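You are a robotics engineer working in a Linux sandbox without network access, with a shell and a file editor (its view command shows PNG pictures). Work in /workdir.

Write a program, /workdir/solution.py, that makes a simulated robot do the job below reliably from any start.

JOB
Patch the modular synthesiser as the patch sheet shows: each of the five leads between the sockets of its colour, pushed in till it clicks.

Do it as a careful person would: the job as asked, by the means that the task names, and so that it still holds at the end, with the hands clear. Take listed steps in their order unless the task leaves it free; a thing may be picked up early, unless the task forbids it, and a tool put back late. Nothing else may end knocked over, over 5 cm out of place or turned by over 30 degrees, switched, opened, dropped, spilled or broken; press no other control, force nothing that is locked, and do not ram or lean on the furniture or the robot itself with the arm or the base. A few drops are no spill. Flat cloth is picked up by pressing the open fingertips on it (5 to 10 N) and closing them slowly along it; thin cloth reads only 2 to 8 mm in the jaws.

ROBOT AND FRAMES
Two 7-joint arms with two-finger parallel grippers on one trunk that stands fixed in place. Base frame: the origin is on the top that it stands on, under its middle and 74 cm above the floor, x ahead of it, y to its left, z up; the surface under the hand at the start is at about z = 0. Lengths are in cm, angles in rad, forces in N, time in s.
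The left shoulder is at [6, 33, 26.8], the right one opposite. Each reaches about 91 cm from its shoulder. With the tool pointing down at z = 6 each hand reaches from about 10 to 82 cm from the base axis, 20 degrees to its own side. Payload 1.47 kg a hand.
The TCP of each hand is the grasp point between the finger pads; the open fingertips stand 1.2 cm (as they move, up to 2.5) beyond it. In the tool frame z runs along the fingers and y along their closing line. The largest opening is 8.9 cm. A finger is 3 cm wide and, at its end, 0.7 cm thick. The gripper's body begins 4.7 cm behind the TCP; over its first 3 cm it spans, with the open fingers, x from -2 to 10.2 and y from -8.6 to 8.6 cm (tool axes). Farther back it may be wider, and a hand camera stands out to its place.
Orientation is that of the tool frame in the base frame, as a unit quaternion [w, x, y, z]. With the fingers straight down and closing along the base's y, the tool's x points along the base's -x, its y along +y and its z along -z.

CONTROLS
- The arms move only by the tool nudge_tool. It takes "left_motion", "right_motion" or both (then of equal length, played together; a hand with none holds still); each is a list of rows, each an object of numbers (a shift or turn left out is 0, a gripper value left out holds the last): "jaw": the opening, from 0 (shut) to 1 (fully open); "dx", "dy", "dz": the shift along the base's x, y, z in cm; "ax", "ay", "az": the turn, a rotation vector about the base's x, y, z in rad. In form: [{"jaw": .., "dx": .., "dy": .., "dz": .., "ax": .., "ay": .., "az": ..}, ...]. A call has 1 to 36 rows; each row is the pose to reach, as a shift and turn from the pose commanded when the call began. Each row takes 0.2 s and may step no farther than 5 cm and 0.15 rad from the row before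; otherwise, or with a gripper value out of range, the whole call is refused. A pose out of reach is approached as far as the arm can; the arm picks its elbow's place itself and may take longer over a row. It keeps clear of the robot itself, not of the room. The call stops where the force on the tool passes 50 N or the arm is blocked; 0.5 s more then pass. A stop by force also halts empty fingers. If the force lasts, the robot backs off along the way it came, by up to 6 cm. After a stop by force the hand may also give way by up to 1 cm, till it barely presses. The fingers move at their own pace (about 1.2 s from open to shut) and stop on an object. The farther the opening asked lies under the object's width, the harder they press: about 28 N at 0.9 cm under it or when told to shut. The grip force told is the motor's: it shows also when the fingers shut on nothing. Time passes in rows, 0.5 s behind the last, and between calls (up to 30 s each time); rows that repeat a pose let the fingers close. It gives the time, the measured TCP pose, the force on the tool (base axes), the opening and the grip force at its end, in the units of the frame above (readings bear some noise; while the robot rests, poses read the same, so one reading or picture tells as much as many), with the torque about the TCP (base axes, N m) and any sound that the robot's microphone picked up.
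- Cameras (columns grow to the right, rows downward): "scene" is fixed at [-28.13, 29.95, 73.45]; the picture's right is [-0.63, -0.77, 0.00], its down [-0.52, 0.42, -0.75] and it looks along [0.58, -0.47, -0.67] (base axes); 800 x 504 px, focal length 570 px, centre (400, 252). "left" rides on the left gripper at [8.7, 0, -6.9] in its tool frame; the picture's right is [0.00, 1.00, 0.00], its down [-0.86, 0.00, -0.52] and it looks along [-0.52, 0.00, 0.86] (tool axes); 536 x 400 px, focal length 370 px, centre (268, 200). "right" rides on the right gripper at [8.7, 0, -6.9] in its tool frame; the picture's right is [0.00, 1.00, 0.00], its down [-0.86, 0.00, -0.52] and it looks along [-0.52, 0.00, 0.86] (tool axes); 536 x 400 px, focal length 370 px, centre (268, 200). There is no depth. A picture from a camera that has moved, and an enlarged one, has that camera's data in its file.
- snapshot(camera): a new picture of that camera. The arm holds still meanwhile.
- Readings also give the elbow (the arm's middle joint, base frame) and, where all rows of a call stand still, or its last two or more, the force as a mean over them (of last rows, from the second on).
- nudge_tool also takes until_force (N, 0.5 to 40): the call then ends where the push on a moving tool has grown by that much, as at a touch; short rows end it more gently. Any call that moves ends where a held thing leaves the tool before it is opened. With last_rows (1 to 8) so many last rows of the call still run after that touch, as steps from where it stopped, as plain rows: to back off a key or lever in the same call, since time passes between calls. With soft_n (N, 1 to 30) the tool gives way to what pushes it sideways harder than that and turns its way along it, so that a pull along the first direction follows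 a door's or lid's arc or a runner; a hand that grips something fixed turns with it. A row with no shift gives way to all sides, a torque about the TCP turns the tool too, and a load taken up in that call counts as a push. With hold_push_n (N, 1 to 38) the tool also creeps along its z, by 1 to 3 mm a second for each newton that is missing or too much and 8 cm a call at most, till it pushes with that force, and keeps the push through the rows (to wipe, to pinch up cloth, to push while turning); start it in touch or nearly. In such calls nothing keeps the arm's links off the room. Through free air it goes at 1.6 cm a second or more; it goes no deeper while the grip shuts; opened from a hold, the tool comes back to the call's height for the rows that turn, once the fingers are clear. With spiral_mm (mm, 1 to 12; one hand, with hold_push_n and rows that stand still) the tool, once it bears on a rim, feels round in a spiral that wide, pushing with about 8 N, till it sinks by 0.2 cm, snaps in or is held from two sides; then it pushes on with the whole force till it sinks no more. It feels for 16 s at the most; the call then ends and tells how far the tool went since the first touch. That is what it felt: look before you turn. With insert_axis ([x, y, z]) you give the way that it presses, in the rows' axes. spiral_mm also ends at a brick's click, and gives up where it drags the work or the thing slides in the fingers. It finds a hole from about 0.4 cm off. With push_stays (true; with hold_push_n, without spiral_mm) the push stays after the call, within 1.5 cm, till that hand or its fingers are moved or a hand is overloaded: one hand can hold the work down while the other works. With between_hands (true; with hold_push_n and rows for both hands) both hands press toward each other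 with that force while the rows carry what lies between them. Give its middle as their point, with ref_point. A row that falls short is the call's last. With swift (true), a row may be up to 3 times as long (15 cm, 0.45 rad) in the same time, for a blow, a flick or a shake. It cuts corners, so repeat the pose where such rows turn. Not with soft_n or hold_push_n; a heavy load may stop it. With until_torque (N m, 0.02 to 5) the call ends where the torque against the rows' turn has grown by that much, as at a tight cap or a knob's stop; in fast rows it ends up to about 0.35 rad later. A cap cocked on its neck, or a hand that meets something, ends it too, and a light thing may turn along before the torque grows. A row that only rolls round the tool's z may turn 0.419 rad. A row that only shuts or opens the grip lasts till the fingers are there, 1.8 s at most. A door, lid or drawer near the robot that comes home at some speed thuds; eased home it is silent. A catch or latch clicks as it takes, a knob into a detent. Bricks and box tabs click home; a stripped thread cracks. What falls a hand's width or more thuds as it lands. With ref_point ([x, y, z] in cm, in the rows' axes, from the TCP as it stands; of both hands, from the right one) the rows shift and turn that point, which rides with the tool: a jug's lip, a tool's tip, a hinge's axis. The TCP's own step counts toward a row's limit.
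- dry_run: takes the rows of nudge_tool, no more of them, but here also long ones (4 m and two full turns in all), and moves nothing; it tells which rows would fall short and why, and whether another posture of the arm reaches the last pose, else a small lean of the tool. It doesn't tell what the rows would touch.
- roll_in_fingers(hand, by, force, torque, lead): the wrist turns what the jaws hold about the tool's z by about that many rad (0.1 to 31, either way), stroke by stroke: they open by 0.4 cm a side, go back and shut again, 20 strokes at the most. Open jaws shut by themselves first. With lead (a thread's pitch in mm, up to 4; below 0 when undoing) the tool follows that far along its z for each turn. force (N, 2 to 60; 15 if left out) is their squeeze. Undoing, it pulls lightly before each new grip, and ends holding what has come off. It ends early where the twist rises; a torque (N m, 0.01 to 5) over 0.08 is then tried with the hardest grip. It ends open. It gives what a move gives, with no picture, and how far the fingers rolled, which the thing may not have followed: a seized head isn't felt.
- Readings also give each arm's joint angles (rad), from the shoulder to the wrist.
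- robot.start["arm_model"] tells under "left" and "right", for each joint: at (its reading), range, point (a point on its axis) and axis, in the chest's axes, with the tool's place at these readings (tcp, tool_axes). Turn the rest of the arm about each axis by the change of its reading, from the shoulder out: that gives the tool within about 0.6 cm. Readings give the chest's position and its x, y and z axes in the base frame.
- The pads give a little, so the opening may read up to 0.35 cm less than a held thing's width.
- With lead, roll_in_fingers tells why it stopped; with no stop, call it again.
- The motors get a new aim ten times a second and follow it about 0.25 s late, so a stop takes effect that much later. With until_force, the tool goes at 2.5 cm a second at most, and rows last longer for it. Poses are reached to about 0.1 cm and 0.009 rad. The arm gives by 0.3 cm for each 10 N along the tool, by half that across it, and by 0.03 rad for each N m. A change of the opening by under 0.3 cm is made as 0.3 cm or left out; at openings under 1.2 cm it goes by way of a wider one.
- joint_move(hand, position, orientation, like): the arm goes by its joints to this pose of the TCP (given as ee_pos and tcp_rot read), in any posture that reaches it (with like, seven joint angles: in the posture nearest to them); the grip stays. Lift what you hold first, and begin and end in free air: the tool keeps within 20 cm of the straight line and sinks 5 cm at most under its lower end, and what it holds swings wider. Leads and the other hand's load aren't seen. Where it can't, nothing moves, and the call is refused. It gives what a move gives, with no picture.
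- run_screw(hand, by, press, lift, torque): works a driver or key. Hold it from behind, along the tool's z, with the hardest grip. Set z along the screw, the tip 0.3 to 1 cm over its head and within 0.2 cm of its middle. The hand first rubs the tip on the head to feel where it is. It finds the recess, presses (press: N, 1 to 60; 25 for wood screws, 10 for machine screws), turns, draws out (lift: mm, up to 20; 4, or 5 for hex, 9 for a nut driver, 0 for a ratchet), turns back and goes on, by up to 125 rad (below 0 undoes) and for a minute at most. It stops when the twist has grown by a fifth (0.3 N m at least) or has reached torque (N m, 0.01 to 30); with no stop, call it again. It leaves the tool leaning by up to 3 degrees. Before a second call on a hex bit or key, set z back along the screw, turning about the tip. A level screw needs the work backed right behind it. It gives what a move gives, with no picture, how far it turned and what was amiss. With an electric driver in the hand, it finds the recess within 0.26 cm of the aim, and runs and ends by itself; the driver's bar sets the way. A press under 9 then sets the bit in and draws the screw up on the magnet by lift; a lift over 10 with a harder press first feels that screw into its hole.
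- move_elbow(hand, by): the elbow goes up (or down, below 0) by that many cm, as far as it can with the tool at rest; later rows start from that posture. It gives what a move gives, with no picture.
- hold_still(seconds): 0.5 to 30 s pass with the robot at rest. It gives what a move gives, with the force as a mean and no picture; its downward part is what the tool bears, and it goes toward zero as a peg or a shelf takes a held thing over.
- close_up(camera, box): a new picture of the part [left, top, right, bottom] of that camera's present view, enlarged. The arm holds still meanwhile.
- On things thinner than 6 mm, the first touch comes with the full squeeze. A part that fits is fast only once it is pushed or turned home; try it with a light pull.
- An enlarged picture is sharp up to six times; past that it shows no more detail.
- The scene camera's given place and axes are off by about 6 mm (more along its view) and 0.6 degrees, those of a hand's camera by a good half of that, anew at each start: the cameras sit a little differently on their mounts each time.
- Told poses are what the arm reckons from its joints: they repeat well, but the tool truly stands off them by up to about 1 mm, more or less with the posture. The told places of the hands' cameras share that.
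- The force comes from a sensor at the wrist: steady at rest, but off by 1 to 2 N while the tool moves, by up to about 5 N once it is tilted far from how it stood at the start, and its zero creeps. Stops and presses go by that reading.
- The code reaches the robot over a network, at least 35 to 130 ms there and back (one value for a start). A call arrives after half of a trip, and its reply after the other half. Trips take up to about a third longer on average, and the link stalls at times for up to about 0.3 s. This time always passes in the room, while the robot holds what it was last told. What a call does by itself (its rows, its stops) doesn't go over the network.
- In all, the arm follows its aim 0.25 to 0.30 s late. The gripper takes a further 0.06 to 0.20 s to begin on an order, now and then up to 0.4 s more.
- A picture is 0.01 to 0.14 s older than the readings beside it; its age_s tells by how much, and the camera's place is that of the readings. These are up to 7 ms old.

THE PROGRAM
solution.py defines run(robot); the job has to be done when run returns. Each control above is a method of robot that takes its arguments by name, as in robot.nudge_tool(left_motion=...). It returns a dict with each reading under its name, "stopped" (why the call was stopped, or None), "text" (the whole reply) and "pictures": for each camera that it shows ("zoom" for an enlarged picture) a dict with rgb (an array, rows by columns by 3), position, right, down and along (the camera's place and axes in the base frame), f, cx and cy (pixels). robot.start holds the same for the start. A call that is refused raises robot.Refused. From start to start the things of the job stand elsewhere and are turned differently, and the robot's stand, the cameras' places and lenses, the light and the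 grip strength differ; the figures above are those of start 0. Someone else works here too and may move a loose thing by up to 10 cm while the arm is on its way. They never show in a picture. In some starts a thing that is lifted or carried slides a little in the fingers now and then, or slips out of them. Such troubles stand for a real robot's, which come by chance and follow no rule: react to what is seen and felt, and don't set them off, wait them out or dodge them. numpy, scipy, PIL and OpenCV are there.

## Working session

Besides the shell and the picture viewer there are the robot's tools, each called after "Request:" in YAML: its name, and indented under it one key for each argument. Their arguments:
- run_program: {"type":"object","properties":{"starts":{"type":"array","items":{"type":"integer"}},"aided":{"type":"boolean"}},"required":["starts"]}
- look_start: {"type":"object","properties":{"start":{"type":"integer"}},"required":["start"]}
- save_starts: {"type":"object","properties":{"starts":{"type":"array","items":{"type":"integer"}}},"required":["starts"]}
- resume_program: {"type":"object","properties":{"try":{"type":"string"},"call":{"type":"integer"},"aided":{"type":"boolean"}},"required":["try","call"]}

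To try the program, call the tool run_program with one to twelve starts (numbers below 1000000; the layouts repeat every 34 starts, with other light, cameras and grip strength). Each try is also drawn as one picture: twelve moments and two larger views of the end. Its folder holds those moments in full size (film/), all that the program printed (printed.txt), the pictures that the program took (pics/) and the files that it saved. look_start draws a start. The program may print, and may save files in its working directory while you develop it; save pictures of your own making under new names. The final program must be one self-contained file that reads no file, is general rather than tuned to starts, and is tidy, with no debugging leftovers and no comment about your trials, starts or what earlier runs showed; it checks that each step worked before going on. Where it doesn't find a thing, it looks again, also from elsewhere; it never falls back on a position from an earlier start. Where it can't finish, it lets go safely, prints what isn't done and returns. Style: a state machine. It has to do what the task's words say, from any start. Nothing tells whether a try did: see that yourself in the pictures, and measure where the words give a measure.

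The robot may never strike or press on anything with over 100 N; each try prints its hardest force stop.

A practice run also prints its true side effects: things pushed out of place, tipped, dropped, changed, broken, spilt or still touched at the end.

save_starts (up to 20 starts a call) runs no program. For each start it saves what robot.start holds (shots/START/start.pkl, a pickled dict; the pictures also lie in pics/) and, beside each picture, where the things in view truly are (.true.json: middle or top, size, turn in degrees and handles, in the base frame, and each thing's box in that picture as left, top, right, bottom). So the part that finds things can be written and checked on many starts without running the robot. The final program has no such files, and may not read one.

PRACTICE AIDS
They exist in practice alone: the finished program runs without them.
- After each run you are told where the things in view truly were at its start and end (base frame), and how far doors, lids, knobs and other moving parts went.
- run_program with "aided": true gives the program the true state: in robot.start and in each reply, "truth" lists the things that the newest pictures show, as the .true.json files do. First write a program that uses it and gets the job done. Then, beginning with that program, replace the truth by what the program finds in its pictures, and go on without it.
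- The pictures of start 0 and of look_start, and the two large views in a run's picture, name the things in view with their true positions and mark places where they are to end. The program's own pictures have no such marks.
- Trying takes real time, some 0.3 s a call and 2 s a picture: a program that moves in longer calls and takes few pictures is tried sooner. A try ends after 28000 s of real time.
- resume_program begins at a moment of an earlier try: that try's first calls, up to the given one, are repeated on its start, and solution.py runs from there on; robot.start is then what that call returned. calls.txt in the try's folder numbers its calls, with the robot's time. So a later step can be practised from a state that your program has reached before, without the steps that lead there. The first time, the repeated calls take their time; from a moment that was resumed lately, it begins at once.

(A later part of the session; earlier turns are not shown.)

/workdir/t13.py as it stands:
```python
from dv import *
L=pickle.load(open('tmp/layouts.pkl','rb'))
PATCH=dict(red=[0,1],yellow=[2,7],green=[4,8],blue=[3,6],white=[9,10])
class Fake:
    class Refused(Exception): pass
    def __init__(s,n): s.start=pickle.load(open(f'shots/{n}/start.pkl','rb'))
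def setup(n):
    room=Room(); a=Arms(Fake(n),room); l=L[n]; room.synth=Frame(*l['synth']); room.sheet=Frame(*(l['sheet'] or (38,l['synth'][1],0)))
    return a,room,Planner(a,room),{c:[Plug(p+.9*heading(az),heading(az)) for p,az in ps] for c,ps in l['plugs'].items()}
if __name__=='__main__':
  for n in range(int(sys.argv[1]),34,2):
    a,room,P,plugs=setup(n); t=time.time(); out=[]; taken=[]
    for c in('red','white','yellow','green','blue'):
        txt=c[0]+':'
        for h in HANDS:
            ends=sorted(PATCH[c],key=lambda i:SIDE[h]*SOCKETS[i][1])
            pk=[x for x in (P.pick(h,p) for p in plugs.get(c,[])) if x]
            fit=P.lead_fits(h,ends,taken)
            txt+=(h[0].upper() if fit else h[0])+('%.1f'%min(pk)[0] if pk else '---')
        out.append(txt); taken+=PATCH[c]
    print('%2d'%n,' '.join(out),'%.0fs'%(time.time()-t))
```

```bash
cd /workdir && cat src/f_plug.py src/g_eyes.py
```

```text
# ------------------------------------------------------------ finding plugs

# Hue and strength of each lead's colour, in the plane of log colours across grey.
CHROMA = np.array([[1, -1, 0], [1, 1, -2]]).T / np.sqrt([2, 6])
TINTS = {"red": (33, 0.7), "yellow": (82, 0.8), "green": (168, 0.42), "blue": (-116, 0.6)}


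class Plug:
    """The middle of a plug barrel's front face, and the way its pin points."""

    def __init__(self, front, axis, score=0.0):
        self.front, self.axis, self.score = np.asarray(front, float), unit(axis), score
        self.neighbours = set()

    def along(self, distance):
        return self.front + distance * self.axis

    def balls(self):
        """The middles and radii of balls that cover it."""
        places = np.arange(-4.4, PIN_LENGTH, 0.4)
        radii = np.select([places > -0.2, places > -BARREL_LENGTH], [PIN_RADIUS, BARREL_RADIUS], 0.3)
        return np.c_[self.along(places[:, None]), radii]

    def in_tool(self, pose):
        return Plug(to_tool(pose, self.front), self.axis @ axes_of(pose), self.score)

    def in_base(self, pose):
        return Plug(to_base(pose, self.front), axes_of(pose) @ self.axis, self.score)


def colour_cast(views):
    """The gains of a camera's channels, from pictures of mostly grey things."""
    pixels = np.concatenate([v.rgb[::4, ::4].reshape(-1, 3) for v in views])
    pixels = pixels[pixels.min(1) > 40]
    return np.median(pixels / pixels.mean(1, keepdims=True), 0).astype(np.float32)


def ink_of(view, colour, scale):
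    """How well each pixel matches a lead's colour, from 0 to 1."""
    logs = np.log(cv2.GaussianBlur(view.rgb / view.cast, (0, 0), max(0.5, 0.015 * scale)) + 12)
    a, b = np.moveaxis(logs @ CHROMA, -1, 0)
    strength = np.hypot(a, b)
    if colour == "white":
        light = logs.mean(-1)
        small = cv2.resize(light, None, fx=2.5 / scale, fy=2.5 / scale, interpolation=cv2.INTER_AREA)
        ground = cv2.resize(ndimage.median_filter(small, 13, mode="reflect"), light.shape[::-1])
        ink = np.clip((light - ground) / 0.4, 0, 1) * np.clip((0.26 - strength) / 0.12, 0, 1)
    else:
        hue, full = TINTS[colour]
        off = np.abs(wrap(np.degrees(np.arctan2(b, a)) - hue))
        ink = np.minimum(strength / full, 1) * np.clip((30 - off) / 14, 0, 1)
    return ink.astype(np.float32)


def outline():
    """Points of a plug's outline: part, place along the axis, radius, angle round the axis, rounding."""
    rear, end = -BARREL_LENGTH, -BARREL_LENGTH - GUARD_LENGTH
    arc = np.radians([30, 43, 56, 68, 112, 124, 137, 150])
    parts = []
    for angle in (0.0, np.pi):
        parts.append([(-t, BARREL_RADIUS, angle, 0) for t in np.linspace(0.1, 1.95, 9)])
        parts.append([(rear - t, 0.385 - 0.14 * t, angle, 0) for t in (0.45, 0.6, 0.75, 0.9)])
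        parts.append([(t, PIN_RADIUS, angle, 0) for t in (0.5, 0.65, 0.8, 0.95)])
    parts.append([(0, BARREL_RADIUS, a, 0) for a in arc])  # the far rim of the front face
    parts.append([(0, BARREL_RADIUS, -a, 0) for a in arc])  # its near rim
    parts.append([(rear + 0.15, BARREL_RADIUS - 0.15, -a, 0.15) for a in np.radians([15, 25, 35, 145, 155, 165])])
    parts.append([(PIN_LENGTH - 0.09, 0, a, 0.09) for a in np.radians([75, 90, 105])])
    parts.append([(rear, 0.385, a, 0) for a in arc[1:-1]])  # the foot of the guard
    parts.append([(end, 0.245, a, 0) for a in arc[2:-2]])  # its end
    return np.array([(k, *point) for k, part in enumerate(parts) for point in part]).T


OUTLINE = outline()
PARTS = np.array([(OUTLINE[0] == k) / (OUTLINE[0] == k).sum() for k in range(12)]).T
SIDES, FAR_RIM, NEAR_RIM, GUARD_RIMS = [0, 3], 6, 7, [10, 11]
INK_WEIGHTS = np.array([1.0, 0.6, 0.0, 1.0, 0.6, 0.0, 1.2, 0.0, 0.8, 0.0, 0.0, 0.0]) / 5.2
EDGE_WEIGHTS = np.array([1.0, 0.5, 0.8, 1.0, 0.5, 0.8, 1.0, 0.0, 0.5, 0.6, 0.0, 0.0]) / 6.7
HELD_WEIGHTS = np.array([0.3, 0.3, 0.3, 0.3, 0.3, 0.3, 1.5, 0.0, 0.6, 1.0, 0.5, 0.7]) / 6.1
STANDING_WEIGHTS = np.array([0.3, 0.3, 0.0, 0.3, 0.3, 0.0, 1.0, 0.0, 1.0, 0.0, 0.7, 0.7]) / 4.6


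def outline_pixels(view, fronts, axes):
    """The outline's pixels and outward directions for many plugs at once."""
    _, along, radius, angle, rounding = OUTLINE
    sight = fronts - BARREL_LENGTH / 2 * axes - view.place
    sight /= np.linalg.norm(sight, axis=1, keepdims=True)
    side = np.cross(axes, sight)
    side /= np.linalg.norm(side, axis=1, keepdims=True)
    ahead = np.cross(sight, side)
    bulge = np.cross(axes, side)
    flat = (bulge * ahead).sum(1, keepdims=True)
    bulge *= np.sign(flat)
    cos, sin = np.cos(angle)[:, None], np.sin(angle)[:, None]
    normals = (np.abs(flat) + 1e-3)[:, None] * cos * side[:, None] + sin * ahead[:, None]
    normals /= np.linalg.norm(normals, axis=-1, keepdims=True)
    points = (fronts[:, None] + along[:, None] * axes[:, None] + rounding[:, None] * normals
              + radius[:, None] * (cos * side[:, None] + sin * bulge[:, None]))
    pixels = view.project(points)
    outward = view.project(points + 1e-3 * normals) - pixels
    return pixels, outward / np.linalg.norm(outward, axis=-1, keepdims=True)


class Likeness:
    """Tells how well plugs of one colour fit a picture."""

    BLURS = (0.16, 0.07, 0.03)

    def __init__(self, view, colour, near, ink=1.0):
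        self.view, self.colour, self.ink = view, colour, ink
        self.scale = view.scale(near)
        layers = np.dstack([ink_of(view, colour, self.scale), np.log(view.rgb + 12)])
        self.sigmas = [max(0.5, blur * self.scale) for blur in self.BLURS]
        self.layers = [cv2.GaussianBlur(layers, (0, 0), s) for s in self.sigmas]

    def steps(self, fronts, axes, level):
        """The steps in ink and in brightness across each part of many plugs' outlines."""
        pixels, outward = outline_pixels(self.view, fronts, axes)
        reach = outward * (self.sigmas[level] + 0.7)
        steps = sample(self.layers[level], pixels - reach) - sample(self.layers[level], pixels + reach)
        steps = np.moveaxis(steps, -1, 0) @ PARTS
        return steps[0], np.abs(steps[1:]).max(0)

    def __call__(self, fronts, axes, level):
        """The scores of many plugs, at one degree of blur."""
        inks, edges = self.steps(fronts, axes, level)
        if self.colour == "white":  # in the shade, a white face is as grey as the table
            face_shows = ((self.view.place - fronts) * axes).sum(1) > 0
            inks[:, FAR_RIM] = np.maximum(inks[:, FAR_RIM], -inks[:, NEAR_RIM] * face_shows)
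            edges[:, FAR_RIM] = np.maximum(edges[:, FAR_RIM], edges[:, NEAR_RIM] * face_shows)
        ink = 0.7 * inks @ INK_WEIGHTS + 0.3 * inks[:, SIDES + [FAR_RIM]].min(1)
        return self.ink * ink + (1 - self.ink / 2) * (edges / (edges + 0.05 + 0.1 * self.ink)) @ EDGE_WEIGHTS

    def edges(self, plug, reach):
        """The picture's edges near a plug's outline: their pixels, directions and weights."""
        pixels, outward = (a[0] for a in outline_pixels(self.view, plug.front[None], plug.axis[None]))
        offsets = np.arange(-1.5 * reach * self.scale - 3, 1.5 * reach * self.scale + 3, 0.25)
        across = pixels[:, None] + offsets[:, None] * outward[:, None]
        along = 0.03 * self.scale * outward[:, None, ::-1] * (1, -1)
        colours = np.mean([sample(self.view.rgb, across + k * along) for k in (-1, 0, 1)], 0)
        slopes = np.linalg.norm(ndimage.gaussian_filter1d(colours, 3.5, 1, order=1), axis=-1)
        slopes *= 4 / (colours.mean((1, 2))[:, None] + 25)
        peaks = (slopes == ndimage.maximum_filter1d(slopes, 7, 1)) * np.minimum(slopes, 0.1 + 0.2 * slopes)
        best = (peaks * np.exp(-(offsets / (reach * self.scale)) ** 2))[:, 3:-3].argmax(1) + 3
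        strength = slopes[np.arange(len(best)), best]
        facing = unit(self.view.place - plug.front) @ plug.axis
        shows = np.select([OUTLINE[0] == NEAR_RIM, np.isin(OUTLINE[0], GUARD_RIMS)],
                          [facing > 0.1, facing < -0.15], True) & self.view.covers(pixels, 4)
        return pixels + offsets[best, None] * outward, outward, shows * strength / (strength + 0.03)


class Family:
    """The plugs near a guess.  `spread` holds the doubt in its place as three vectors, `leans` that in its axis as two."""

    def __init__(self, guess, spread, leans):
        self.guess, self.spread, self.leans = guess, np.asarray(spread), np.asarray(leans)

    def plugs(self, values):
        axes = self.guess.axis + values[:, 3:] @ self.leans
        axes /= np.linalg.norm(axes, axis=1, keepdims=True)
        return self.guess.along(-BARREL_LENGTH / 2) + values[:, :3] @ self.spread + BARREL_LENGTH / 2 * axes, axes

    def plug(self, values, score=0.0):
        return Plug(*(a[0] for a in self.plugs(values[None])), score)

    def scores(self, likenesses, values, level):
        fronts, axes = self.plugs(values)
        return np.mean([like(fronts, axes, level) for like in likenesses], 0) - 0.004 * (values ** 2).sum(1)

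    def search(self, likenesses, draws):
        """The member that fits the pictures best, roughly."""
        random = np.random.default_rng(0)
        values = random.normal(size=(draws, 5))
        middles = self.guess.along(-BARREL_LENGTH / 2) + values[:, :3] @ self.spread
        inks = np.min([like.view.sample(middles, like.layers[0][..., 0]) for like in likenesses], 0)
        values = values[np.argsort(-inks)[:7000]]
        best = values[self.scores(likenesses, values, 0).argmax()]
        size = np.r_[np.minimum(1, 0.3 / np.linalg.norm(self.spread, axis=1)),
                     np.minimum(1, 0.15 / np.linalg.norm(self.leans, axis=1))]
        shape = np.diag(size)
        for level in (0, 0, 0, 1, 1, 1, 1, 2, 2, 2, 2):
            values = best + random.normal(size=(200, 5)) @ shape
            top = values[np.argsort(-self.scores(likenesses, values, level))[:25]]
            shape = np.linalg.cholesky((top - best).T @ (top - best) / 25 + np.diag(0.04 * size) ** 2).T
            best = top.mean(0)
        return best

    def polish(self, likenesses, values):
        """Draw a member onto the pictures' edges.  Gives it, and how much of its outline lies on them."""
        def misses(values):
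            fronts, axes = self.plugs(values[None])
            return np.concatenate([((outline_pixels(like.view, fronts, axes)[0][0] - pixels) * outward).sum(1) / like.scale
                                   for like, (pixels, outward, _) in zip(likenesses, edges)])

        for reach in (0.1, 0.07, 0.05, 0.04, 0.04):
            edges = [like.edges(self.plug(values), reach) for like in likenesses]
            strengths = np.concatenate([weights for _, _, weights in edges])
            slopes = np.array([misses(values + 0.01 * step) - misses(values) for step in np.eye(5)]).T / 0.01
            miss, change = misses(values), np.zeros(5)
            for _ in range(5):
                weights = strengths / (1 + ((miss + slopes @ change) / (0.35 * reach)) ** 2) ** 2 / 0.03 ** 2
                change = -np.linalg.solve(slopes.T * weights @ slopes + np.eye(5), slopes.T * weights @ miss + values)
            values = values + change
        support = (strengths / (1 + (misses(values) / 0.015) ** 2)).sum() - 0.15 * values @ values
        return values, support / len(strengths)

    def fit(self, likenesses, draws, starts=()):
        """The member that fits the pictures best.  The polishing also sets out from those in `starts`."""
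        rough = self.search(likenesses, draws)
        values, support = max((self.polish(likenesses, rough + change) for change in (0, *starts)),
                              key=lambda fit: fit[1])
        return self.plug(values, self.scores(likenesses, values[None], 2)[0] / 2 + support)


def lying_family(guess, doubt):
    """The plugs that lie about level near a guess."""
    across = np.cross(UP, guess.axis)
    return Family(guess, [doubt * guess.axis, doubt * across, 0.07 * UP], [0.25 * across, 0.04 * UP])


def fit_airborne(likenesses, guess, doubt):
    """Fit a plug in the air.  `doubt` is that in its place along the base's axes, and in its lean."""
    across = unit(np.cross(guess.axis, (1, 0, 0)))
    *spread, lean = doubt
    family = Family(guess, np.diag(spread), np.radians(lean) * np.array([across, np.cross(guess.axis, across)]))
    draws = int(400 + 40 * np.prod(spread) * lean ** 2)
    return family.fit(likenesses, draws, 6 / lean * np.r_[np.eye(5)[3:], -np.eye(5)[3:]])


def fit_held(like, held, pose, tip_level):
    """Fit a plug between the pads of a hand, in that hand's frame.  It may have slid and turned there."""
    closing, up = np.array([0.0, 1.0, 0.0]), UP @ axes_of(pose)
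    tip = held.along(PIN_LENGTH)
    sight = tip - like.view.place
    tip += sight * (tip_level - to_base(pose, tip)[2]) / (sight @ up)

    def best(options):
        slide, aside, pivot = np.array(list(options)).T[..., None]
        axes = Rotation.from_rotvec(np.radians(pivot) * closing).apply(held.axis)
        fronts = tip + slide * np.cross(closing, up) + aside * closing - PIN_LENGTH * axes
        edges = like.steps(fronts, axes, 2)[1]
        scores = edges / (edges + 0.12) @ HELD_WEIGHTS
        i = (scores - 0.04 * np.log1p((pivot[:, 0] / 4) ** 2)).argmax()
        return Plug(fronts[i], axes[i], scores[i]), slide[i, 0], aside[i, 0], pivot[i, 0]

    slides, asides, pivots = np.arange(-1, 1.01, 0.02), np.arange(-0.2, 0.21, 0.01), np.arange(-30, 31, 1.5)
    aside = best(itertools.product(slides[::2], asides[::3], [0]))[2]
    _, slide, _, pivot = best(itertools.product(slides, [aside], pivots))
    return best(itertools.product([slide], asides, [pivot]))[0]


def fit_standing(like, mouth):
    """Fit a plug that stands in a socket, more or less deep."""
    ahead = heading(azimuth_of(like.view.place - mouth))
    heights, leans, asides = np.array(list(itertools.product(
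        np.arange(-0.2, 1.2, 0.025), np.arange(-6, 7, 1.5), np.arange(-0.12, 0.13, 0.04)))).T[..., None]
    axes = -UP + np.radians(leans) * ahead
    fronts = mouth - heights * axes + asides * np.cross(UP, ahead)
    inks, edges = like.steps(fronts, axes, 2)
    scores = edges / (edges + 0.12) @ STANDING_WEIGHTS + (like.colour != "white") * 0.5 * inks @ INK_WEIGHTS
    best = (scores - 0.002 * leans[:, 0] ** 2).argmax()
    return Plug(mouth + heights[best] * UP, -UP, scores[best])


def fit_lying(like, guess):
    family = lying_family(guess, 0.2)
    values = family.search([like], 100)
    return family.plug(values, family.scores([like], values[None], 2)[0])


def search_lying(view, colour, level=0.0):
    """The plugs of one colour that a picture shows lying on a level surface, best first."""
    z = level + BARREL_RADIUS
    near = view.on_level(view.centre, z)
    like = Likeness(view, colour, near)
    density = 5
    grid = level_grid((-6, 50), (near[1] - 36, near[1] + 36), z, density)
    ink = view.sample(grid, like.layers[2][..., 0]) * view.shows(grid, 4)
    r, _ = polar_grid(2.2, density)
    blobs = mean_under(ink, r < 0.55) - mean_under(ink, r > 1.5)
    peaks = np.argwhere((blobs == ndimage.maximum_filter(blobs, 11)) & (blobs > 0.25))
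    axes = np.array([heading(a) for a in range(0, 360, 12) for _ in range(5)])
    slides = np.tile(np.linspace(-0.6, 0.6, 5), 30)[:, None] + BARREL_LENGTH / 2
    found = []
    for i, j in sorted(peaks, key=lambda p: -blobs[tuple(p)])[:10]:
        fronts = grid[i, j] + slides * axes
        scores = like(fronts, axes, 1)
        if scores.max() > 0.25:
            first = Plug(fronts[scores.argmax()], axes[scores.argmax()])
            plug = fit_lying(like, first)
            found.append(facing(like, plug))
    return sorted(found, key=lambda plug: -plug.score)


def facing(like, plug):
    """The plug or its reverse, whichever has the cord behind it."""
    reverse = Plug(plug.along(-BARREL_LENGTH), -plug.axis)
    across = unit(np.cross(UP, plug.axis))

    def cord(option):
        lengths = np.linspace(0.3, 3.2, 12)[:, None, None]
        fan = option.along(-BARREL_LENGTH - lengths) + lengths * np.linspace(-0.3, 0.3, 9)[:, None] * across
        return like.view.sample(fan, like.layers[2][..., 0]).mean(0).max()

    return plug if cord(plug) >= cord(reverse) else fit_lying(like, reverse)


def tangles(view, plugs):
    """Which leads lie over which, as (upper, lower) pairs.  Also notes the leads beside each pin."""
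    near = view.on_level(view.centre, 0.0)
    density = 8
    grid = level_grid((0, 48), (near[1] - 30, near[1] + 30), 0.35, density)
    inks = {colour: ink_of(view, colour, view.scale(near)) for colour in plugs}
    masks = {}
    for colour, found in plugs.items():
        marks, _ = ndimage.label((view.sample(grid, inks[colour]) > 0.4) & view.shows(grid), np.ones((3, 3)))
        close = np.zeros(marks.shape, bool)
        for plug in found:
            close |= np.linalg.norm(grid - plug.along(-8), axis=-1) < 9
        sizes = np.bincount(marks.ravel())
        masks[colour] = (close & (marks > 0) & (sizes[marks] > 12)).astype(np.uint8)
        for plug in found:
            across = np.cross(UP, plug.axis)
            spots = np.array([plug.along(t) + s * across for t in np.arange(0.3, 3.4, 0.15)
                              for s in np.arange(-1.7, 1.8, 0.15) if abs(s) > 0.4 or t > 1.9])
            plug.neighbours = {other for other in plugs if (view.sample(spots, inks[other]) > 0.5).sum() > 8
                               and (other != "white" or any(np.linalg.norm(white.front - plug.front) < 20
                                                            for white in plugs[other]))}
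    disc = (polar_grid(1.0, density)[0] <= 1.0).astype(np.uint8)
    gaps = {c: cv2.morphologyEx(mask, cv2.MORPH_CLOSE, disc) > mask for c, mask in masks.items()}
    cover = {(a, b): int((gaps[b] & (masks[a] > 0)).sum()) for a, b in itertools.permutations(masks, 2)}
    return {(a, b) for (a, b), area in cover.items() if area > max(2, 1.5 * cover[b, a])}


# ------------------------------------------------------------------ looking

FINGERS_ROW = 235  # below this row of a hand's picture, the fingers hide things


class Eyes:
    """Takes pictures with the hands' cameras and finds the things of the job in them."""

    def __init__(self, arms, room):
        self.arms, self.room = arms, room
        self.mounts = {h: np.zeros(6) for h in HANDS}
        self.casts = dict.fromkeys(HANDS)
        self.lenses = {h: View(arms.robot.start["pictures"][h], h).in_tool(arms.pose[h]) for h in HANDS}

    def look(self, hand, at=None, width=None):
        """A picture from a hand; with `at`, enlarged to that width round that point."""
        if at is None:
            picture = self.arms.call("snapshot", camera=hand)["pictures"][hand]
        else:
            lens, point = self.lenses[hand], to_tool(self.arms.pose[hand], at)
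            size = np.array(lens.rgb.shape[1::-1])
            half = size / 2 * min(1, width * lens.scale(point) / size[0])
            middle = np.clip(lens.project(point), half, size - half)
            box = np.r_[middle - half, middle + half].round().astype(int).tolist()
            picture = self.arms.call("close_up", camera=hand, box=box)["pictures"]["zoom"]
        return View(picture, hand, self.mounts[hand], self.casts[hand])

    def views_from(self, hand, poses):
        """Pictures from those of the poses that the hand can get to."""
        if self.arms.width[hand] < OPENING - 0.5:
            self.arms.grip(hand, OPENING)
        for pose in poses:
            if self.arms.travel(hand, pose):
                yield self.look(hand)

    def find_synth(self, hand):
        poses = [camera_pose([24, y, PANEL_Z], 50, 0, tilt)
                 for y, tilt in ((-7, -22), (-22, -22), (8, -22), (-7, -30))]
        for view in self.views_from(hand, poses):
            if self.place_synth(view, 0.5):
                return
        raise Trouble("the synthesiser is not to be seen")

    def place_synth(self, view, least_score, taken=()):
        """Search a whole picture for the synthesiser.  Tells whether it was found."""
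        frame, score = search_synth(view)
        if score < least_score:
            return False
        rings = {i: pixel for i, pixel in spot_rings(view, frame).items() if i not in taken}
        self.room.synth = fit_synth([(view, rings)], frame)[0] if len(rings) >= 3 else frame
        return True

    def follow_synth(self, view, taken):
        """Make sure that the synthesiser still stands where it did, and refine its place."""
        free = [i for i, socket in enumerate(self.room.synth.to_base(SOCKETS, PANEL_Z))
                if i not in taken and view.shows(socket, 20) and view.project(socket)[1] < FINGERS_ROW]
        if len(free) < 3:
            return True
        rings = {i: pixel for i, pixel in spot_rings(view, self.room.synth).items() if i in free}
        if len(rings) < max(2, 0.4 * len(free)):
            return False
        frame, _, agreeing = fit_synth([(view, rings)], self.room.synth)
        if agreeing < max(2, 0.4 * len(free)):
            return False
        if agreeing >= 4:
            self.room.synth = frame
        return True

    def calibrate(self, hand):
        """Find how a camera sits on its mount, from the sockets seen from several sides."""
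        side, views = SIDE[hand], []
        for azimuth, tilt, distance in ((-90, -5, 20), (-45, -31, 36), (0, -25, 24), (90, 0, 24), (180, 0, 30)):
            poses = [camera_pose(self.room.synth.to_base((-1, aside * side), PANEL_Z), distance + back,
                                 azimuth * side, tilt + lean * heading(azimuth)[1])
                     for aside, lean, back in ((0, 0, 0), (6, 0, 3), (10, 15, 6), (10, 25, 10))]
            views += itertools.islice(self.views_from(hand, poses), 1)
        sightings = [(view, spot_rings(view, self.room.synth, 1.8)) for view in views]
        frame, mounts, agreeing = fit_synth(sightings, self.room.synth, {hand: self.mounts[hand]})
        if len(views) < 2 or agreeing < max(12, 0.8 * sum(len(rings) for _, rings in sightings)):
            raise Trouble(f"the {hand} camera could not be calibrated")
        self.room.synth, self.mounts[hand], self.casts[hand] = frame, mounts[hand], colour_cast(views)

    def read_patch(self, hand):
        """The two sockets of each colour, as the patch sheet shows them."""
        y = self.room.synth.origin[1]
        poses = [camera_pose([42, y + aside, 16], distance, 180, tilt)
                 for aside, distance, tilt in ((0, 34, 28), (-9, 36, 24), (9, 36, 24), (0, 40, 15))]
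        for view in self.views_from(hand, poses):
            reading = read_sheet(view)
            if reading:
                self.room.sheet, patch = reading
                return patch
        raise Trouble("the patch sheet could not be read")

    def table_views(self, hand):
        """Pictures of the table on one hand's side of the synthesiser."""
        side, y = SIDE[hand], self.room.synth.origin[1]
        return self.views_from(hand, [camera_pose([x, y + side * aside, 0], 42, azimuth * side, -25)
                                      for x, aside, azimuth in ((22, 25, 90), (22, 44, 90), (22, 33, 0),
                                                                (16, 20, 0), (30, 28, 45))])

    def panel_views(self, hand):
        """Pictures of the whole panel from above."""
        middle = self.room.synth.to_base((-1, 0), PANEL_Z)
        return self.views_from(hand, [camera_pose(middle, 42, azimuth * SIDE[hand], tilt)
                                      for azimuth, tilt in ((0, -22), (-60, -10), (60, -10))])

    def empty_sockets(self, hand, sockets, least):
        """Those of some sockets where at least so many pictures show a bare, colourless ring."""
        circle = 0.45 * np.array([heading(azimuth) for azimuth in range(0, 360, 15)])
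        counts = dict.fromkeys(sockets, 0)
        for view in self.panel_views(hand):
            for index in set(spot_rings(view, self.room.synth, 0.4)) & set(sockets):
                ring = view.sample(self.room.synth.to_base(SOCKETS[index], PANEL_Z) + circle)
                counts[index] += np.median(np.linalg.norm(np.log(ring / view.cast + 12) @ CHROMA, axis=1)) < 0.07
        return [index for index in sockets if counts[index] >= least]

    def lying_plugs(self, view, colour):
        least = 0.8 if colour == "white" else 0.66
        return [plug for plug in search_lying(view, colour)
                if plug.score > least and not self.room.hides(view.place, plug.along(-BARREL_LENGTH / 2))]

    def refine_lying(self, hand, colour, plug):
        """A closer fit of a lying plug, or None if it is not there."""
        for _ in range(2):
            like = Likeness(self.look(hand, plug.along(-0.5), 12), colour, plug.front)
            guess, plug = plug, lying_family(plug, 0.4).fit([like], 600, np.outer((0.5, 1.0, 1.5), (1, 0, 0, 0, 0)))
            if plug.score < 0.55:
                return None
            if np.linalg.norm(plug.front - guess.front) < 0.8:
                break
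        return plug

    def plug_in_air(self, hand, colour, guess, poses, doubt, earlier=()):
        """Fit a plug to pictures from some poses.  Gives it (None if it is not seen) and their likenesses."""
        likenesses = list(earlier)
        for pose in poses:
            self.arms.move({hand: pose}, rest=1)
            view = self.look(hand, guess.along(-1.2), 11 + 1.5 * doubt[0] ** 2)
            likenesses.append(Likeness(view, colour, guess.front, 0.6 if colour == "white" else 1.0))
        plug = fit_airborne(likenesses, guess, doubt)
        return plug if plug.score > (0.45 if colour == "white" else 0.6) else None, likenesses

    def held_plug(self, hand, colour, held, tip_level):
        """Where a plug sits in the fingers, and the picture.

        One camera tells its distance poorly; the height of its tip settles that.
        """
        pose = self.arms.pose[hand]
        view = self.look(hand, to_base(pose, held.along(-0.3)), 9.0)
        return fit_held(Likeness(view.in_tool(pose), colour, held.front), held, pose, tip_level), view

    def standing_plug(self, hand, colour, mouth):
        """The plug that stands in a socket, between a hand's open fingers."""
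        view = self.look(hand, mouth + 1.2 * UP, 9.0)
        return fit_standing(Likeness(view, colour, mouth), mouth)

    def socket_place(self, view, index):
        """Where a socket is by a close picture, or else by the synthesiser's frame."""
        rings = spot_rings(view, self.room.synth, 0.6)
        if index in rings:
            return view.on_level(rings[index], PANEL_Z)
        return self.room.synth.to_base(SOCKETS[index], PANEL_Z)
```

```bash
cd /workdir && cat t61.py; ls runs | tail -14; cat t60.py; python t60.py 027 | grep -E "start(61|50|53)" | cut -c1-260 | head -30
```

```text
from t13 import *
for n in range(34):
    F=Frame(*L[n]['synth'])
    for c,ps in L[n]['plugs'].items():
        if not ps: print(n,c,"no plugs in truth"); continue
        if len(ps)<2:
            p,az=ps[0]; line=F.to_local(p-np.outer(np.arange(0,19),heading(az)))
            d=box_distance(line,np.r_[-CASE_HALF,-9],np.r_[CASE_HALF,9]).min()
            if d<4.2: print(n,c,'one plug only; strand to case %.1f'%d,line[0].round(1),line[-1].round(1))
            continue
        mid=(ps[0][0]+ps[1][0])/2; ax=unit(heading(ps[0][1])+heading(ps[1][1]))
        line=F.to_local(mid-np.outer(np.arange(0,16.5,.25),ax)); line[:,2]=0
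        d=box_distance(line,np.r_[-CASE_HALF,-9],np.r_[CASE_HALF,9]).min()-2.1
        if d<0:
            feet=np.array([(x,y,0) for x in(-6.3,6.3) for y in(-13.7,13.7)]); D=np.linalg.norm(line[:,None]-feet,axis=-1).min(0)
            print(n,c,'under by %.1f'%-d,'feet',D.round(1),'from',line[0,:2].round(1),'to',line[-1,:2].round(1),'gap %.1f'%np.linalg.norm(ps[0][0]-ps[1][0]))
026_start7
026_start8
027_start36
027_start37
027_start38
027_start42
027_start44
027_start45
027_start50
027_start53
027_start58
027_start59
027_start61
027_start65
import glob,re,sys
for d in sorted(glob.glob('runs/%s*'%sys.argv[1])):
    out=[];cur=None
    for l in open(d+'/log.txt'):
        if l[0].isupper():
            cur=None
            if l.startswith('INSERT'): cur=[l.split()[4][0]+l[7]+l.split()[1]]; out.append(cur); seen=False
        elif cur is not None:
            if 'held_plug' in l: seen=True
            elif 'standing' in l: cur.append('s%.1f'%(float(re.search(r'\[\s*\S+\s+\S+\s+([\d.]+)',l).group(1))-4.8))
            elif seen and re.search(r' d-?\d',l): cur.append(('!' if 'snap' in l else '')+('L' if 'limit' in l else '')+l.split()[-1][1:])
            elif l.startswith('!!'): cur.append('XX')
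    print(d[9:]); 
    print('   '+' | '.join(' '.join(c) for c in out))
start50
start53
start61
```

```bash
cd /workdir && python t60.py 027 | cut -c1-420; python t61.py; grep -n -B3 -A12 "held_plug" runs/027_start61/log.txt | head -40 | cut -c1-200
```

```text
start36
   wF#84 0.87 s0.4 !1.65 s0.1 | wS#120 0.85 !1.41 s0.0 | gF#162 0.82 s0.6 !1.67 s-0.0 | gS#198 0.85 !1.48 s-0.0 | yF#258 0.89 s0.5 !1.62 s-0.0 | yS#294 0.86 !1.14 s0.3 1.39 s-0.0 | bF#484 0.90 s0.6 !1.70 s-0.0 | bS#521 0.84 !1.38 s0.0
start37
   wF#87 0.86 s0.5 !1.64 s0.0 | wS#123 0.84 !1.39 s-0.1 | gF#179 s0.5 !1.40 s0.0 | gS#215 0.89 !1.40 s-0.0 | yF#258 s0.6 0.93 s0.5 !1.52 s-0.0 | yS#301 !L1.62 s-0.1 | rF#440 0.82 s0.6 !1.41 s-0.1 | rS#479 0.89 !1.43 s0.0 | bF#539 0.87 s0.6 !1.50 s0.0 | bS#578 0.81 !1.39 s0.0
start38
   wF#86 0.92 s0.5 !1.69 s-0.0 | wS#122 0.88 !1.40 s0.0 | gF#204 0.79 s0.7 0.98 s0.7 1.15 s0.7 !L1.92 s0.0 | gS#256 !1.65 s-0.0 | yF#323 0.91 s0.5 !1.75 s-0.0 | yS#359 0.90 !1.50 s-0.0
start42
   wF#81 0.89 s0.5 !1.65 s-0.1 | wS#117 0.89 !1.40 s0.0 | gF#173 0.72 s0.7 1.15 s0.7 !1.70 s-0.0 | gS#217 !1.64 s-0.0 | rF#277 0.85 s0.6 !1.70 s-0.0 | rS#313 0.87 !1.40 s0.0 | bF#382 0.82 s0.6 !1.58 s0.0 | bS#418 0.84 !1.48 s-0.0 | yF#464 0.03 0.93 s0.5 !1.40 s0.3 1.45 s0.4 1.67 s0.2 | yS#518 !1.47 s0.0
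start44
   wF#79 0.92 s0.5 !1.69 s0.0 | wS#115 0.89 !1.40 s0.0 | gF#169 s0.5 !1.37 s0.1 | gS#205 !1.58 s-0.0 | yF#272 0.36 0.97 s0.5 1.21 s0.2 !1.55 s0.0 | yS#318 !1.52 s-0.0 | rF#381 0.89 s0.6 1.06 s0.5 !1.77 s-0.0 | rS#425 0.85 !1.38 s0.0 | bF#472 0.88 s0.6 !1.51 s-0.0 | bS#508 0.89 !1.42 s-0.0
start45
   wF#77 0.88 s0.5 !1.63 s-0.0 | wS#127 0.70 s0.8 !1.33 s0.1 | gF#187 0.76 s0.7 1.08 s0.5 !1.38 s-0.0 | gS#231 !1.40 s-0.0 | rF#434 0.73 s0.7 0.97 s0.6 !1.46 s-0.0 | rS#478 0.90 !1.40 s0.0 | bF#532 0.00 0.37 XX | bF#547 -0.08 0.39 XX
start50
   wF#84 0.74 s0.7 !1.51 s0.0 | wS#120 0.88 !1.43 s0.0 | gF#161 0.78 s0.7 0.73 s0.7 s0.5 2.01 XX | rF#323 0.89 s0.5 !1.49 s0.0 | rS#359 0.87 !1.40 s-0.0 | yF#484 0.87 s0.5 1.04 s0.5 !1.67 s-0.0 | yS#528 0.87 !1.39 s-0.0
start53
   wF#71 0.73 s0.7 0.83 s0.7 0.91 s0.6 !1.55 s0.0 | wS#122 !1.62 s-0.1 | yF#233 0.88 s0.5 !1.60 s-0.0 | yS#357 0.76 0.90 s0.5 s0.5 1.97 XX
start58
   wF#106 0.88 s0.5 !1.74 s0.0 | wS#160 0.71 !1.61 s0.0 | yF#233 s0.6 0.88 s0.6 !1.53 s0.0 | yS#277 !1.63 s0.0 | rF#322 s0.6 1.28 s0.7 !1.94 s0.1 | rS#366 !1.59 s-0.0 | bF#407 0.86 s0.5 !1.43 s0.0 | bS#446 !1.59 s-0.0
start59
   wF#77 0.86 s0.6 !1.69 s0.0 | wS#114 0.88 !1.41 s0.0 | gF#197 0.34 0.71 s0.8 0.70 s0.8 0.75 s0.8 1.22 s0.7 s0.5 !1.85 s-0.0
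start61
   wF#71 0.81 s0.7 0.89 s0.6 s0.5 1.95 XX | yF#295 s0.5 1.29 s0.3 !1.63 s0.0 | yS#338 XX
start65
   wF#74 0.89 s0.4 !1.73 s0.0 | wS#110 0.89 !1.60 s0.0 | gF#151 0.74 s0.7 0.81 s0.7 0.86 s0.6 !1.43 s0.0 | gS#203 0.85 !1.39 s-0.0 | yF#327 s0.5 !1.30 s0.2 | yS#364 0.87 !1.38 s-0.0 | rF#421 0.88 s0.5 !1.72 s-0.0 | rS#457 0.87 !1.40 s-0.0 | bF#511 0.92 s0.5 !1.73 s-0.0 | bS#547 !1.54 s-0.0
2 red under by 4.6 feet [ 0.2 27.2  4.7 28. ] from [-14.7 -13.1] to [  1.6 -13.9] gap 4.2
3 red under by 2.6 feet [ 6.5 31.2  2.5 29.2] from [ -9.9 -22.9] to [  4.6 -15.5] gap 4.3
3 white no plugs in truth
4 red under by 4.3 feet [ 0.1 26.5  4.4 29.7] from [-13.1 -11.9] to [  2.6 -16.1] gap 4.2
9 green no plugs in truth
11 yellow under by 6.5 feet [26.   0.8 26.2  7.1] from [-14.9  19.1] to [-0.5 11.6] gap 4.2
12 red under by 6.5 feet [ 3.3 26.6  4.8 25.7] from [-11.  -21.4] to [  1.9 -11.6] gap 4.2
13 red under by 1.1 feet [11.9 33.2  4.  27.2] from [  1.8 -22.5] to [ 14.4 -12.3] gap 4.3
14 yellow no plugs in truth
17 yellow under by 6.0 feet [27.2  3.9 26.1  4.3] from [-10.7  21.9] to [ 2.3 12.1] gap 4.2
20 red no plugs in truth
24 green under by 4.5 feet [ 1.4 27.4  9.8 29. ] from [-17.4 -22. ] to [ -3.5 -13.6] gap 4.2
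25 green under by 3.0 feet [ 2.6 29.4  6.5 29.5] from [-16.  -18.2] to [ -0.1 -15.1] gap 4.2
31 yellow under by 2.8 feet [32.1  6.7 28.7  2. ] from [-6.6 21. ] to [ 8.5 14.9] gap 4.2
32 yellow under by 7.6 feet [23.4  2.8 24.8 10. ] from [-17.9  14.9] to [-2.7  9.4] gap 4.2
33 green no plugs in truth
9-INSERT_FIRST #71 t=135 real=237 white left 
10-   #76 stopped in row 13 (right hand): the force on the tool changed by as much as [] [('right', [14.92, 2.01, 9.46], [0.7, 0.1, 0.8], 1.25)] d-0.13
11:   #78 held_plug 0.78 [-0.21 -0.07  3.66] [0.4  0.   0.91] err [ 0.03 -0.09  0.03] tilt 0/0
12-   #80 stopped in row 20 (right hand): the force on the tool changed by as much as [] [('right', [16.23, 1.26, 8.66], [-0.1, 0.3, 1.4], 1.25)] d0.81
13-   #82 standing 0.68 [16.25  2.84  5.45] [-0. -0. -1.] err [ 0.05 -0.06  0.05] tilt 0/0
14-   #85 stopped in row 15 (right hand): the force on the tool changed by as much as [] [('right', [16.21, 2.3, 8.46], [-0.7, 2.5, 0.4], 1.19)] d0.89
15-   #87 standing 0.71 [16.25  2.84  5.4 ] [-0. -0. -1.] err [ 0.05 -0.06 -0.  ] tilt 0/1
16-   #95 standing 0.69 [16.25  2.84  5.3 ] [-0. -0. -1.] err [ 0.05 -0.06 -0.  ] tilt 0/0
17-   #96 stopped in row 1 (right hand): the force on the tool changed by as much as  [] [('right', [16.3, 2.16, 7.6], [0.2, -0.5, 1.5], 2.57)] d1.95
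18-!! INSERT_FIRST: something is in the way of the plug
19-RECOVER #97 t=177 real=349 white left 
20-CATCH #104 t=188 real=373 white left 
21-   #105 stopped (left hand): the held thing left the tool; the commanded pose is no ['heard: thud'] [] 
22-!! CATCH: stopped (left hand): the held thing left the tool; the commanded pose is now the measured one
23-RECOVER #106 t=190 real=378 white left 
--
60-   #291 plug_in_air 0.84 [21.34 19.98 22.69] [-0.04  0.02 -1.  ] err [ 0.07 -0.04 -0.01] tilt 2/3
61-INSERT_FIRST #295 t=510 real=904 yellow left 
62-   #300 stopped in row 13 (right hand): the force on the tool changed by as much as [] [('right', [22.94, 9.78, 9.5], [0.2, 0.8, 0.4], 1.25)] d-0.15
63:   #302 held_plug 0.81 [-0.55 -0.    3.88] [0.41 0.   0.91] err [-0.05 -0.01  0.06] tilt 0/1
64-   #306 standing 0.85 [24.19 10.65  5.35] [-0. -0. -1.] err [-0.01 -0.05 -0.05] tilt 0/0
65-   #309 stopped in row 15 (right hand): the force on the tool changed by as much as [] [('right', [24.17, 10.02, 7.61], [-0.1, 2.7, 0.2], 1.19)] d1.29
66-   #311 standing 0.93 [24.19 10.65  5.1 ] [-0. -0. -1.] err [ 0.09 -0.05  0.  ] tilt 0/1
67-   #317  ['heard: snap'] [('right', [24.2, 10.22, 7.91], [-6.9, -11.9, 27.8], 1.16)] d1.63
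68-   #319 standing 0.97 [24.19 10.65  4.85] [-0. -0. -1.] err [-0.01 -0.05  0.05] tilt 0/1
69-TAKE #323 t=556 real=1056 yellow left 
70-   #330 plug_in_air 0.87 [24.27 20.71 23.72] [ 0.    0.81 -0.59] err [ 0.07 -0.01 -0.05] tilt 54/53
71-INSERT_SECOND #338 t=578 real=1101 yellow left 
72-!! INSERT_SECOND: the right hand fell short
73-END 1 {2: 'yellow'} 585.6 1127.1537251472473
```

```bash
cd /workdir && cp -r src src_bak4 && cat ed.py && cat t15.py | head -120 && cat all15.sh && cat t58.py
```

```text
def sub(p,*pairs):
    if isinstance(pairs[0],str): pairs=[pairs]
    s=open(p).read()
    for a,b in pairs:
        assert a in s,(p,a); s=s.replace(a,b)
    open(p,'w').write(s)
def between(p,a,b,new):
    s=open(p).read(); i=s.index(a); j=s.index(b,i) if b else len(s); open(p,'w').write(s[:i]+new+s[j:])
from t13 import *
import traceback
class Kin(Fake):
    def __init__(s,n):
        super().__init__(n); s.t=0; s.calls=0; s.mingap=9; s.job=None
    def bind(s,a): s.a=a; s.q=dict(a.q); s.w=dict(a.width)
    def reply(s):
        r=dict(stopped=None,text='heard: snap',time=s.t); s.calls+=1
        for h in HANDS:
            p,R=s.a.chain[h].forward(s.q[h])[:2]; x,y,z,w=Rotation.from_matrix(R).as_quat()
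            r.update({h+'_ee_pos':p,h+'_tcp_rot':[w,x,y,z],h+'_joint angles':s.q[h],h+'_grip_width':s.w[h],h+'_wrist_force':[0,0,0]})
        return r
    def hold_still(s,seconds): s.t+=seconds; return s.reply()
    def joint_move(s,hand,position,orientation,like):
        s.t+=.9+1.12*np.abs(s.q[hand]-like).max(); q=np.array(like); p,R=s.a.chain[hand].forward(q)[:2]
        s.q[hand]=s.a.chain[hand].solve(np.r_[p,angles_of(R)],q+np.random.normal(0,.02,7)*[1,0,1,0,1,0,1]); return s.reply()
    def nudge_tool(s,left_motion=None,right_motion=None,**k):
        M={h:m for h,m in(('left',left_motion),('right',right_motion)) if m}; base={h:s.a.chain[h].forward(s.q[h])[:2] for h in M}
        n=len(list(M.values())[0]); s.t+=.2*n+.6
        for i in range(n):
            for h,m in M.items():
                r=m[i]; g=lambda *ks:np.array([r.get(k,0.) for k in ks]); p,R=base[h]
                q=s.a.chain[h].solve(np.r_[p+g('dx','dy','dz'),angles_of(turn(g('ax','ay','az'))@R)],s.q[h])
                if q is None or s.a.chain[h].slack(q)<0: return s.reply()
                s.q[h]=q
                if 'jaw' in r: s.w[h]=r['jaw']*OPENING or (.35 if s.job.state in(State.PICK,State.CLEAR) and s.job.target[1]=='pin' else 1.15)
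            if k.get('until_force')==3 and s.job.state.name.startswith('INS') and s.job.held.in_base(s.a.pose_of(h,s.q[h],0)).along(1.4)[2]<4.8: return dict(s.reply(),stopped='touch')
            if s.calls: s.mingap=min(s.mingap,s.a.gap(s.q,True,s.w,M))
        return s.reply()
class FakeEyes(Eyes):
    def find_synth(s,h): s.arms.travel(h,camera_pose([24,-7,PANEL_Z],50,0,-22)); s.room.synth=Frame(*s.l['synth'])
    def read_patch(s,h): s.arms.travel(h,camera_pose([42,s.room.synth.origin[1],16],34,180,28)); s.room.sheet=Frame(*(s.l['sheet'] or (38,s.l['synth'][1],0))); return PATCH
    def calibrate(s,h): pass
    def look(s,*a): return None
    def follow_synth(s,*a): return True
    def refine_lying(s,h,c,p): return p
    def plug_in_air(s,h,c,g,poses,d,e=()):
        for p in poses: s.arms.move({h:p})
        return g,[]
    def held_plug(s,h,c,held,e=()): held.score=1; return held,None
    def standing_plug(s,h,c,m): return Plug(m,-UP)
    def socket_place(s,v,i): return s.room.synth.to_base(SOCKETS[i],PANEL_Z)
class FakeJob(Job):
    def note(s,v): pass
    def scan(s,h): pass
    def search(s): return State.FINISH
def sim(n):
    np.random.seed(n)
    r=Kin(n); j=FakeJob(r); r.bind(j.arms); r.job=j; j.eyes=FakeEyes(j.arms,j.room); j.eyes.l=L[n]
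    j.lying.update({c:[Plug(p+.9*heading(az),heading(az)) for p,az in ps] for c,ps in L[n]['plugs'].items()}); out=''; t=time.time()
    try:
        for i in range(60):
            if j.state in(State.FINISH,State.VERIFY): break
            if j.state in(State.PICK,State.CLEAR): out+=' %s%s%s%s'%('*' if j.state is State.CLEAR else '',j.colour[0],j.holder[0].upper(),('p' if j.state is State.CLEAR and j.target[1]=='pin' else '')+('' if j.target[2]==(0,0) else '%d/%d'%j.target[2]))
            if j.state is State.PUT_BACK: out+='^'
            j.steps+=1; j.state=getattr(j,j.state.name.lower())()
    except Trouble as e: out+=' !! %s %s @%d'%(j.state.name,e,[f.lineno for f in traceback.extract_tb(e.__traceback__) if 'j_job' in f.filename][-1])
    print('%2d'%n,out,'| %ds %dc gap %.1f cpu %.0f'%(r.t,r.calls,r.mingap,time.time()-t),flush=True); return j
if __name__=='__main__':
    for n in eval(sys.argv[1]): sim(n)
export OMP_NUM_THREADS=1 OPENBLAS_NUM_THREADS=1; python t15.py "range(0,34,2)" > tmp/o0 & python t15.py "range(1,34,2)" > tmp/o1; wait; sort -n tmp/o0 tmp/o1
# which insertions put a seated arch under the camera's bracket
from t15 import *
import t15
ORDER=sys.argv[2].split(',')

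_i=Job.insert; rec=[]
def ins(s,socket,escort):
    az=s.arms.pose[s.inserter][3]; p=s.plan.socket(socket)[:2]; txt='%d@%d'%(socket,wrap(az-s.room.synth.yaw))
    for c,(a,b) in s.patch.items():
        if a in s.seated and b in s.seated:
            A=np.linspace(s.plan.socket(a)[:2],s.plan.socket(b)[:2],20); B=p+np.outer(np.linspace(4.5,11,20),heading(az)[:2])
            d=np.linalg.norm(A[:,None]-B,axis=-1).min()
            if d<1.5: txt+='(%s%.1f)'%(c[0].upper(),d)
    rec.append(txt); _i(s,socket,escort)
Job.insert=ins
for n in eval(sys.argv[1]):
    rec.clear(); sim(n); print('%2d    '%n,' '.join(rec),flush=True)
```

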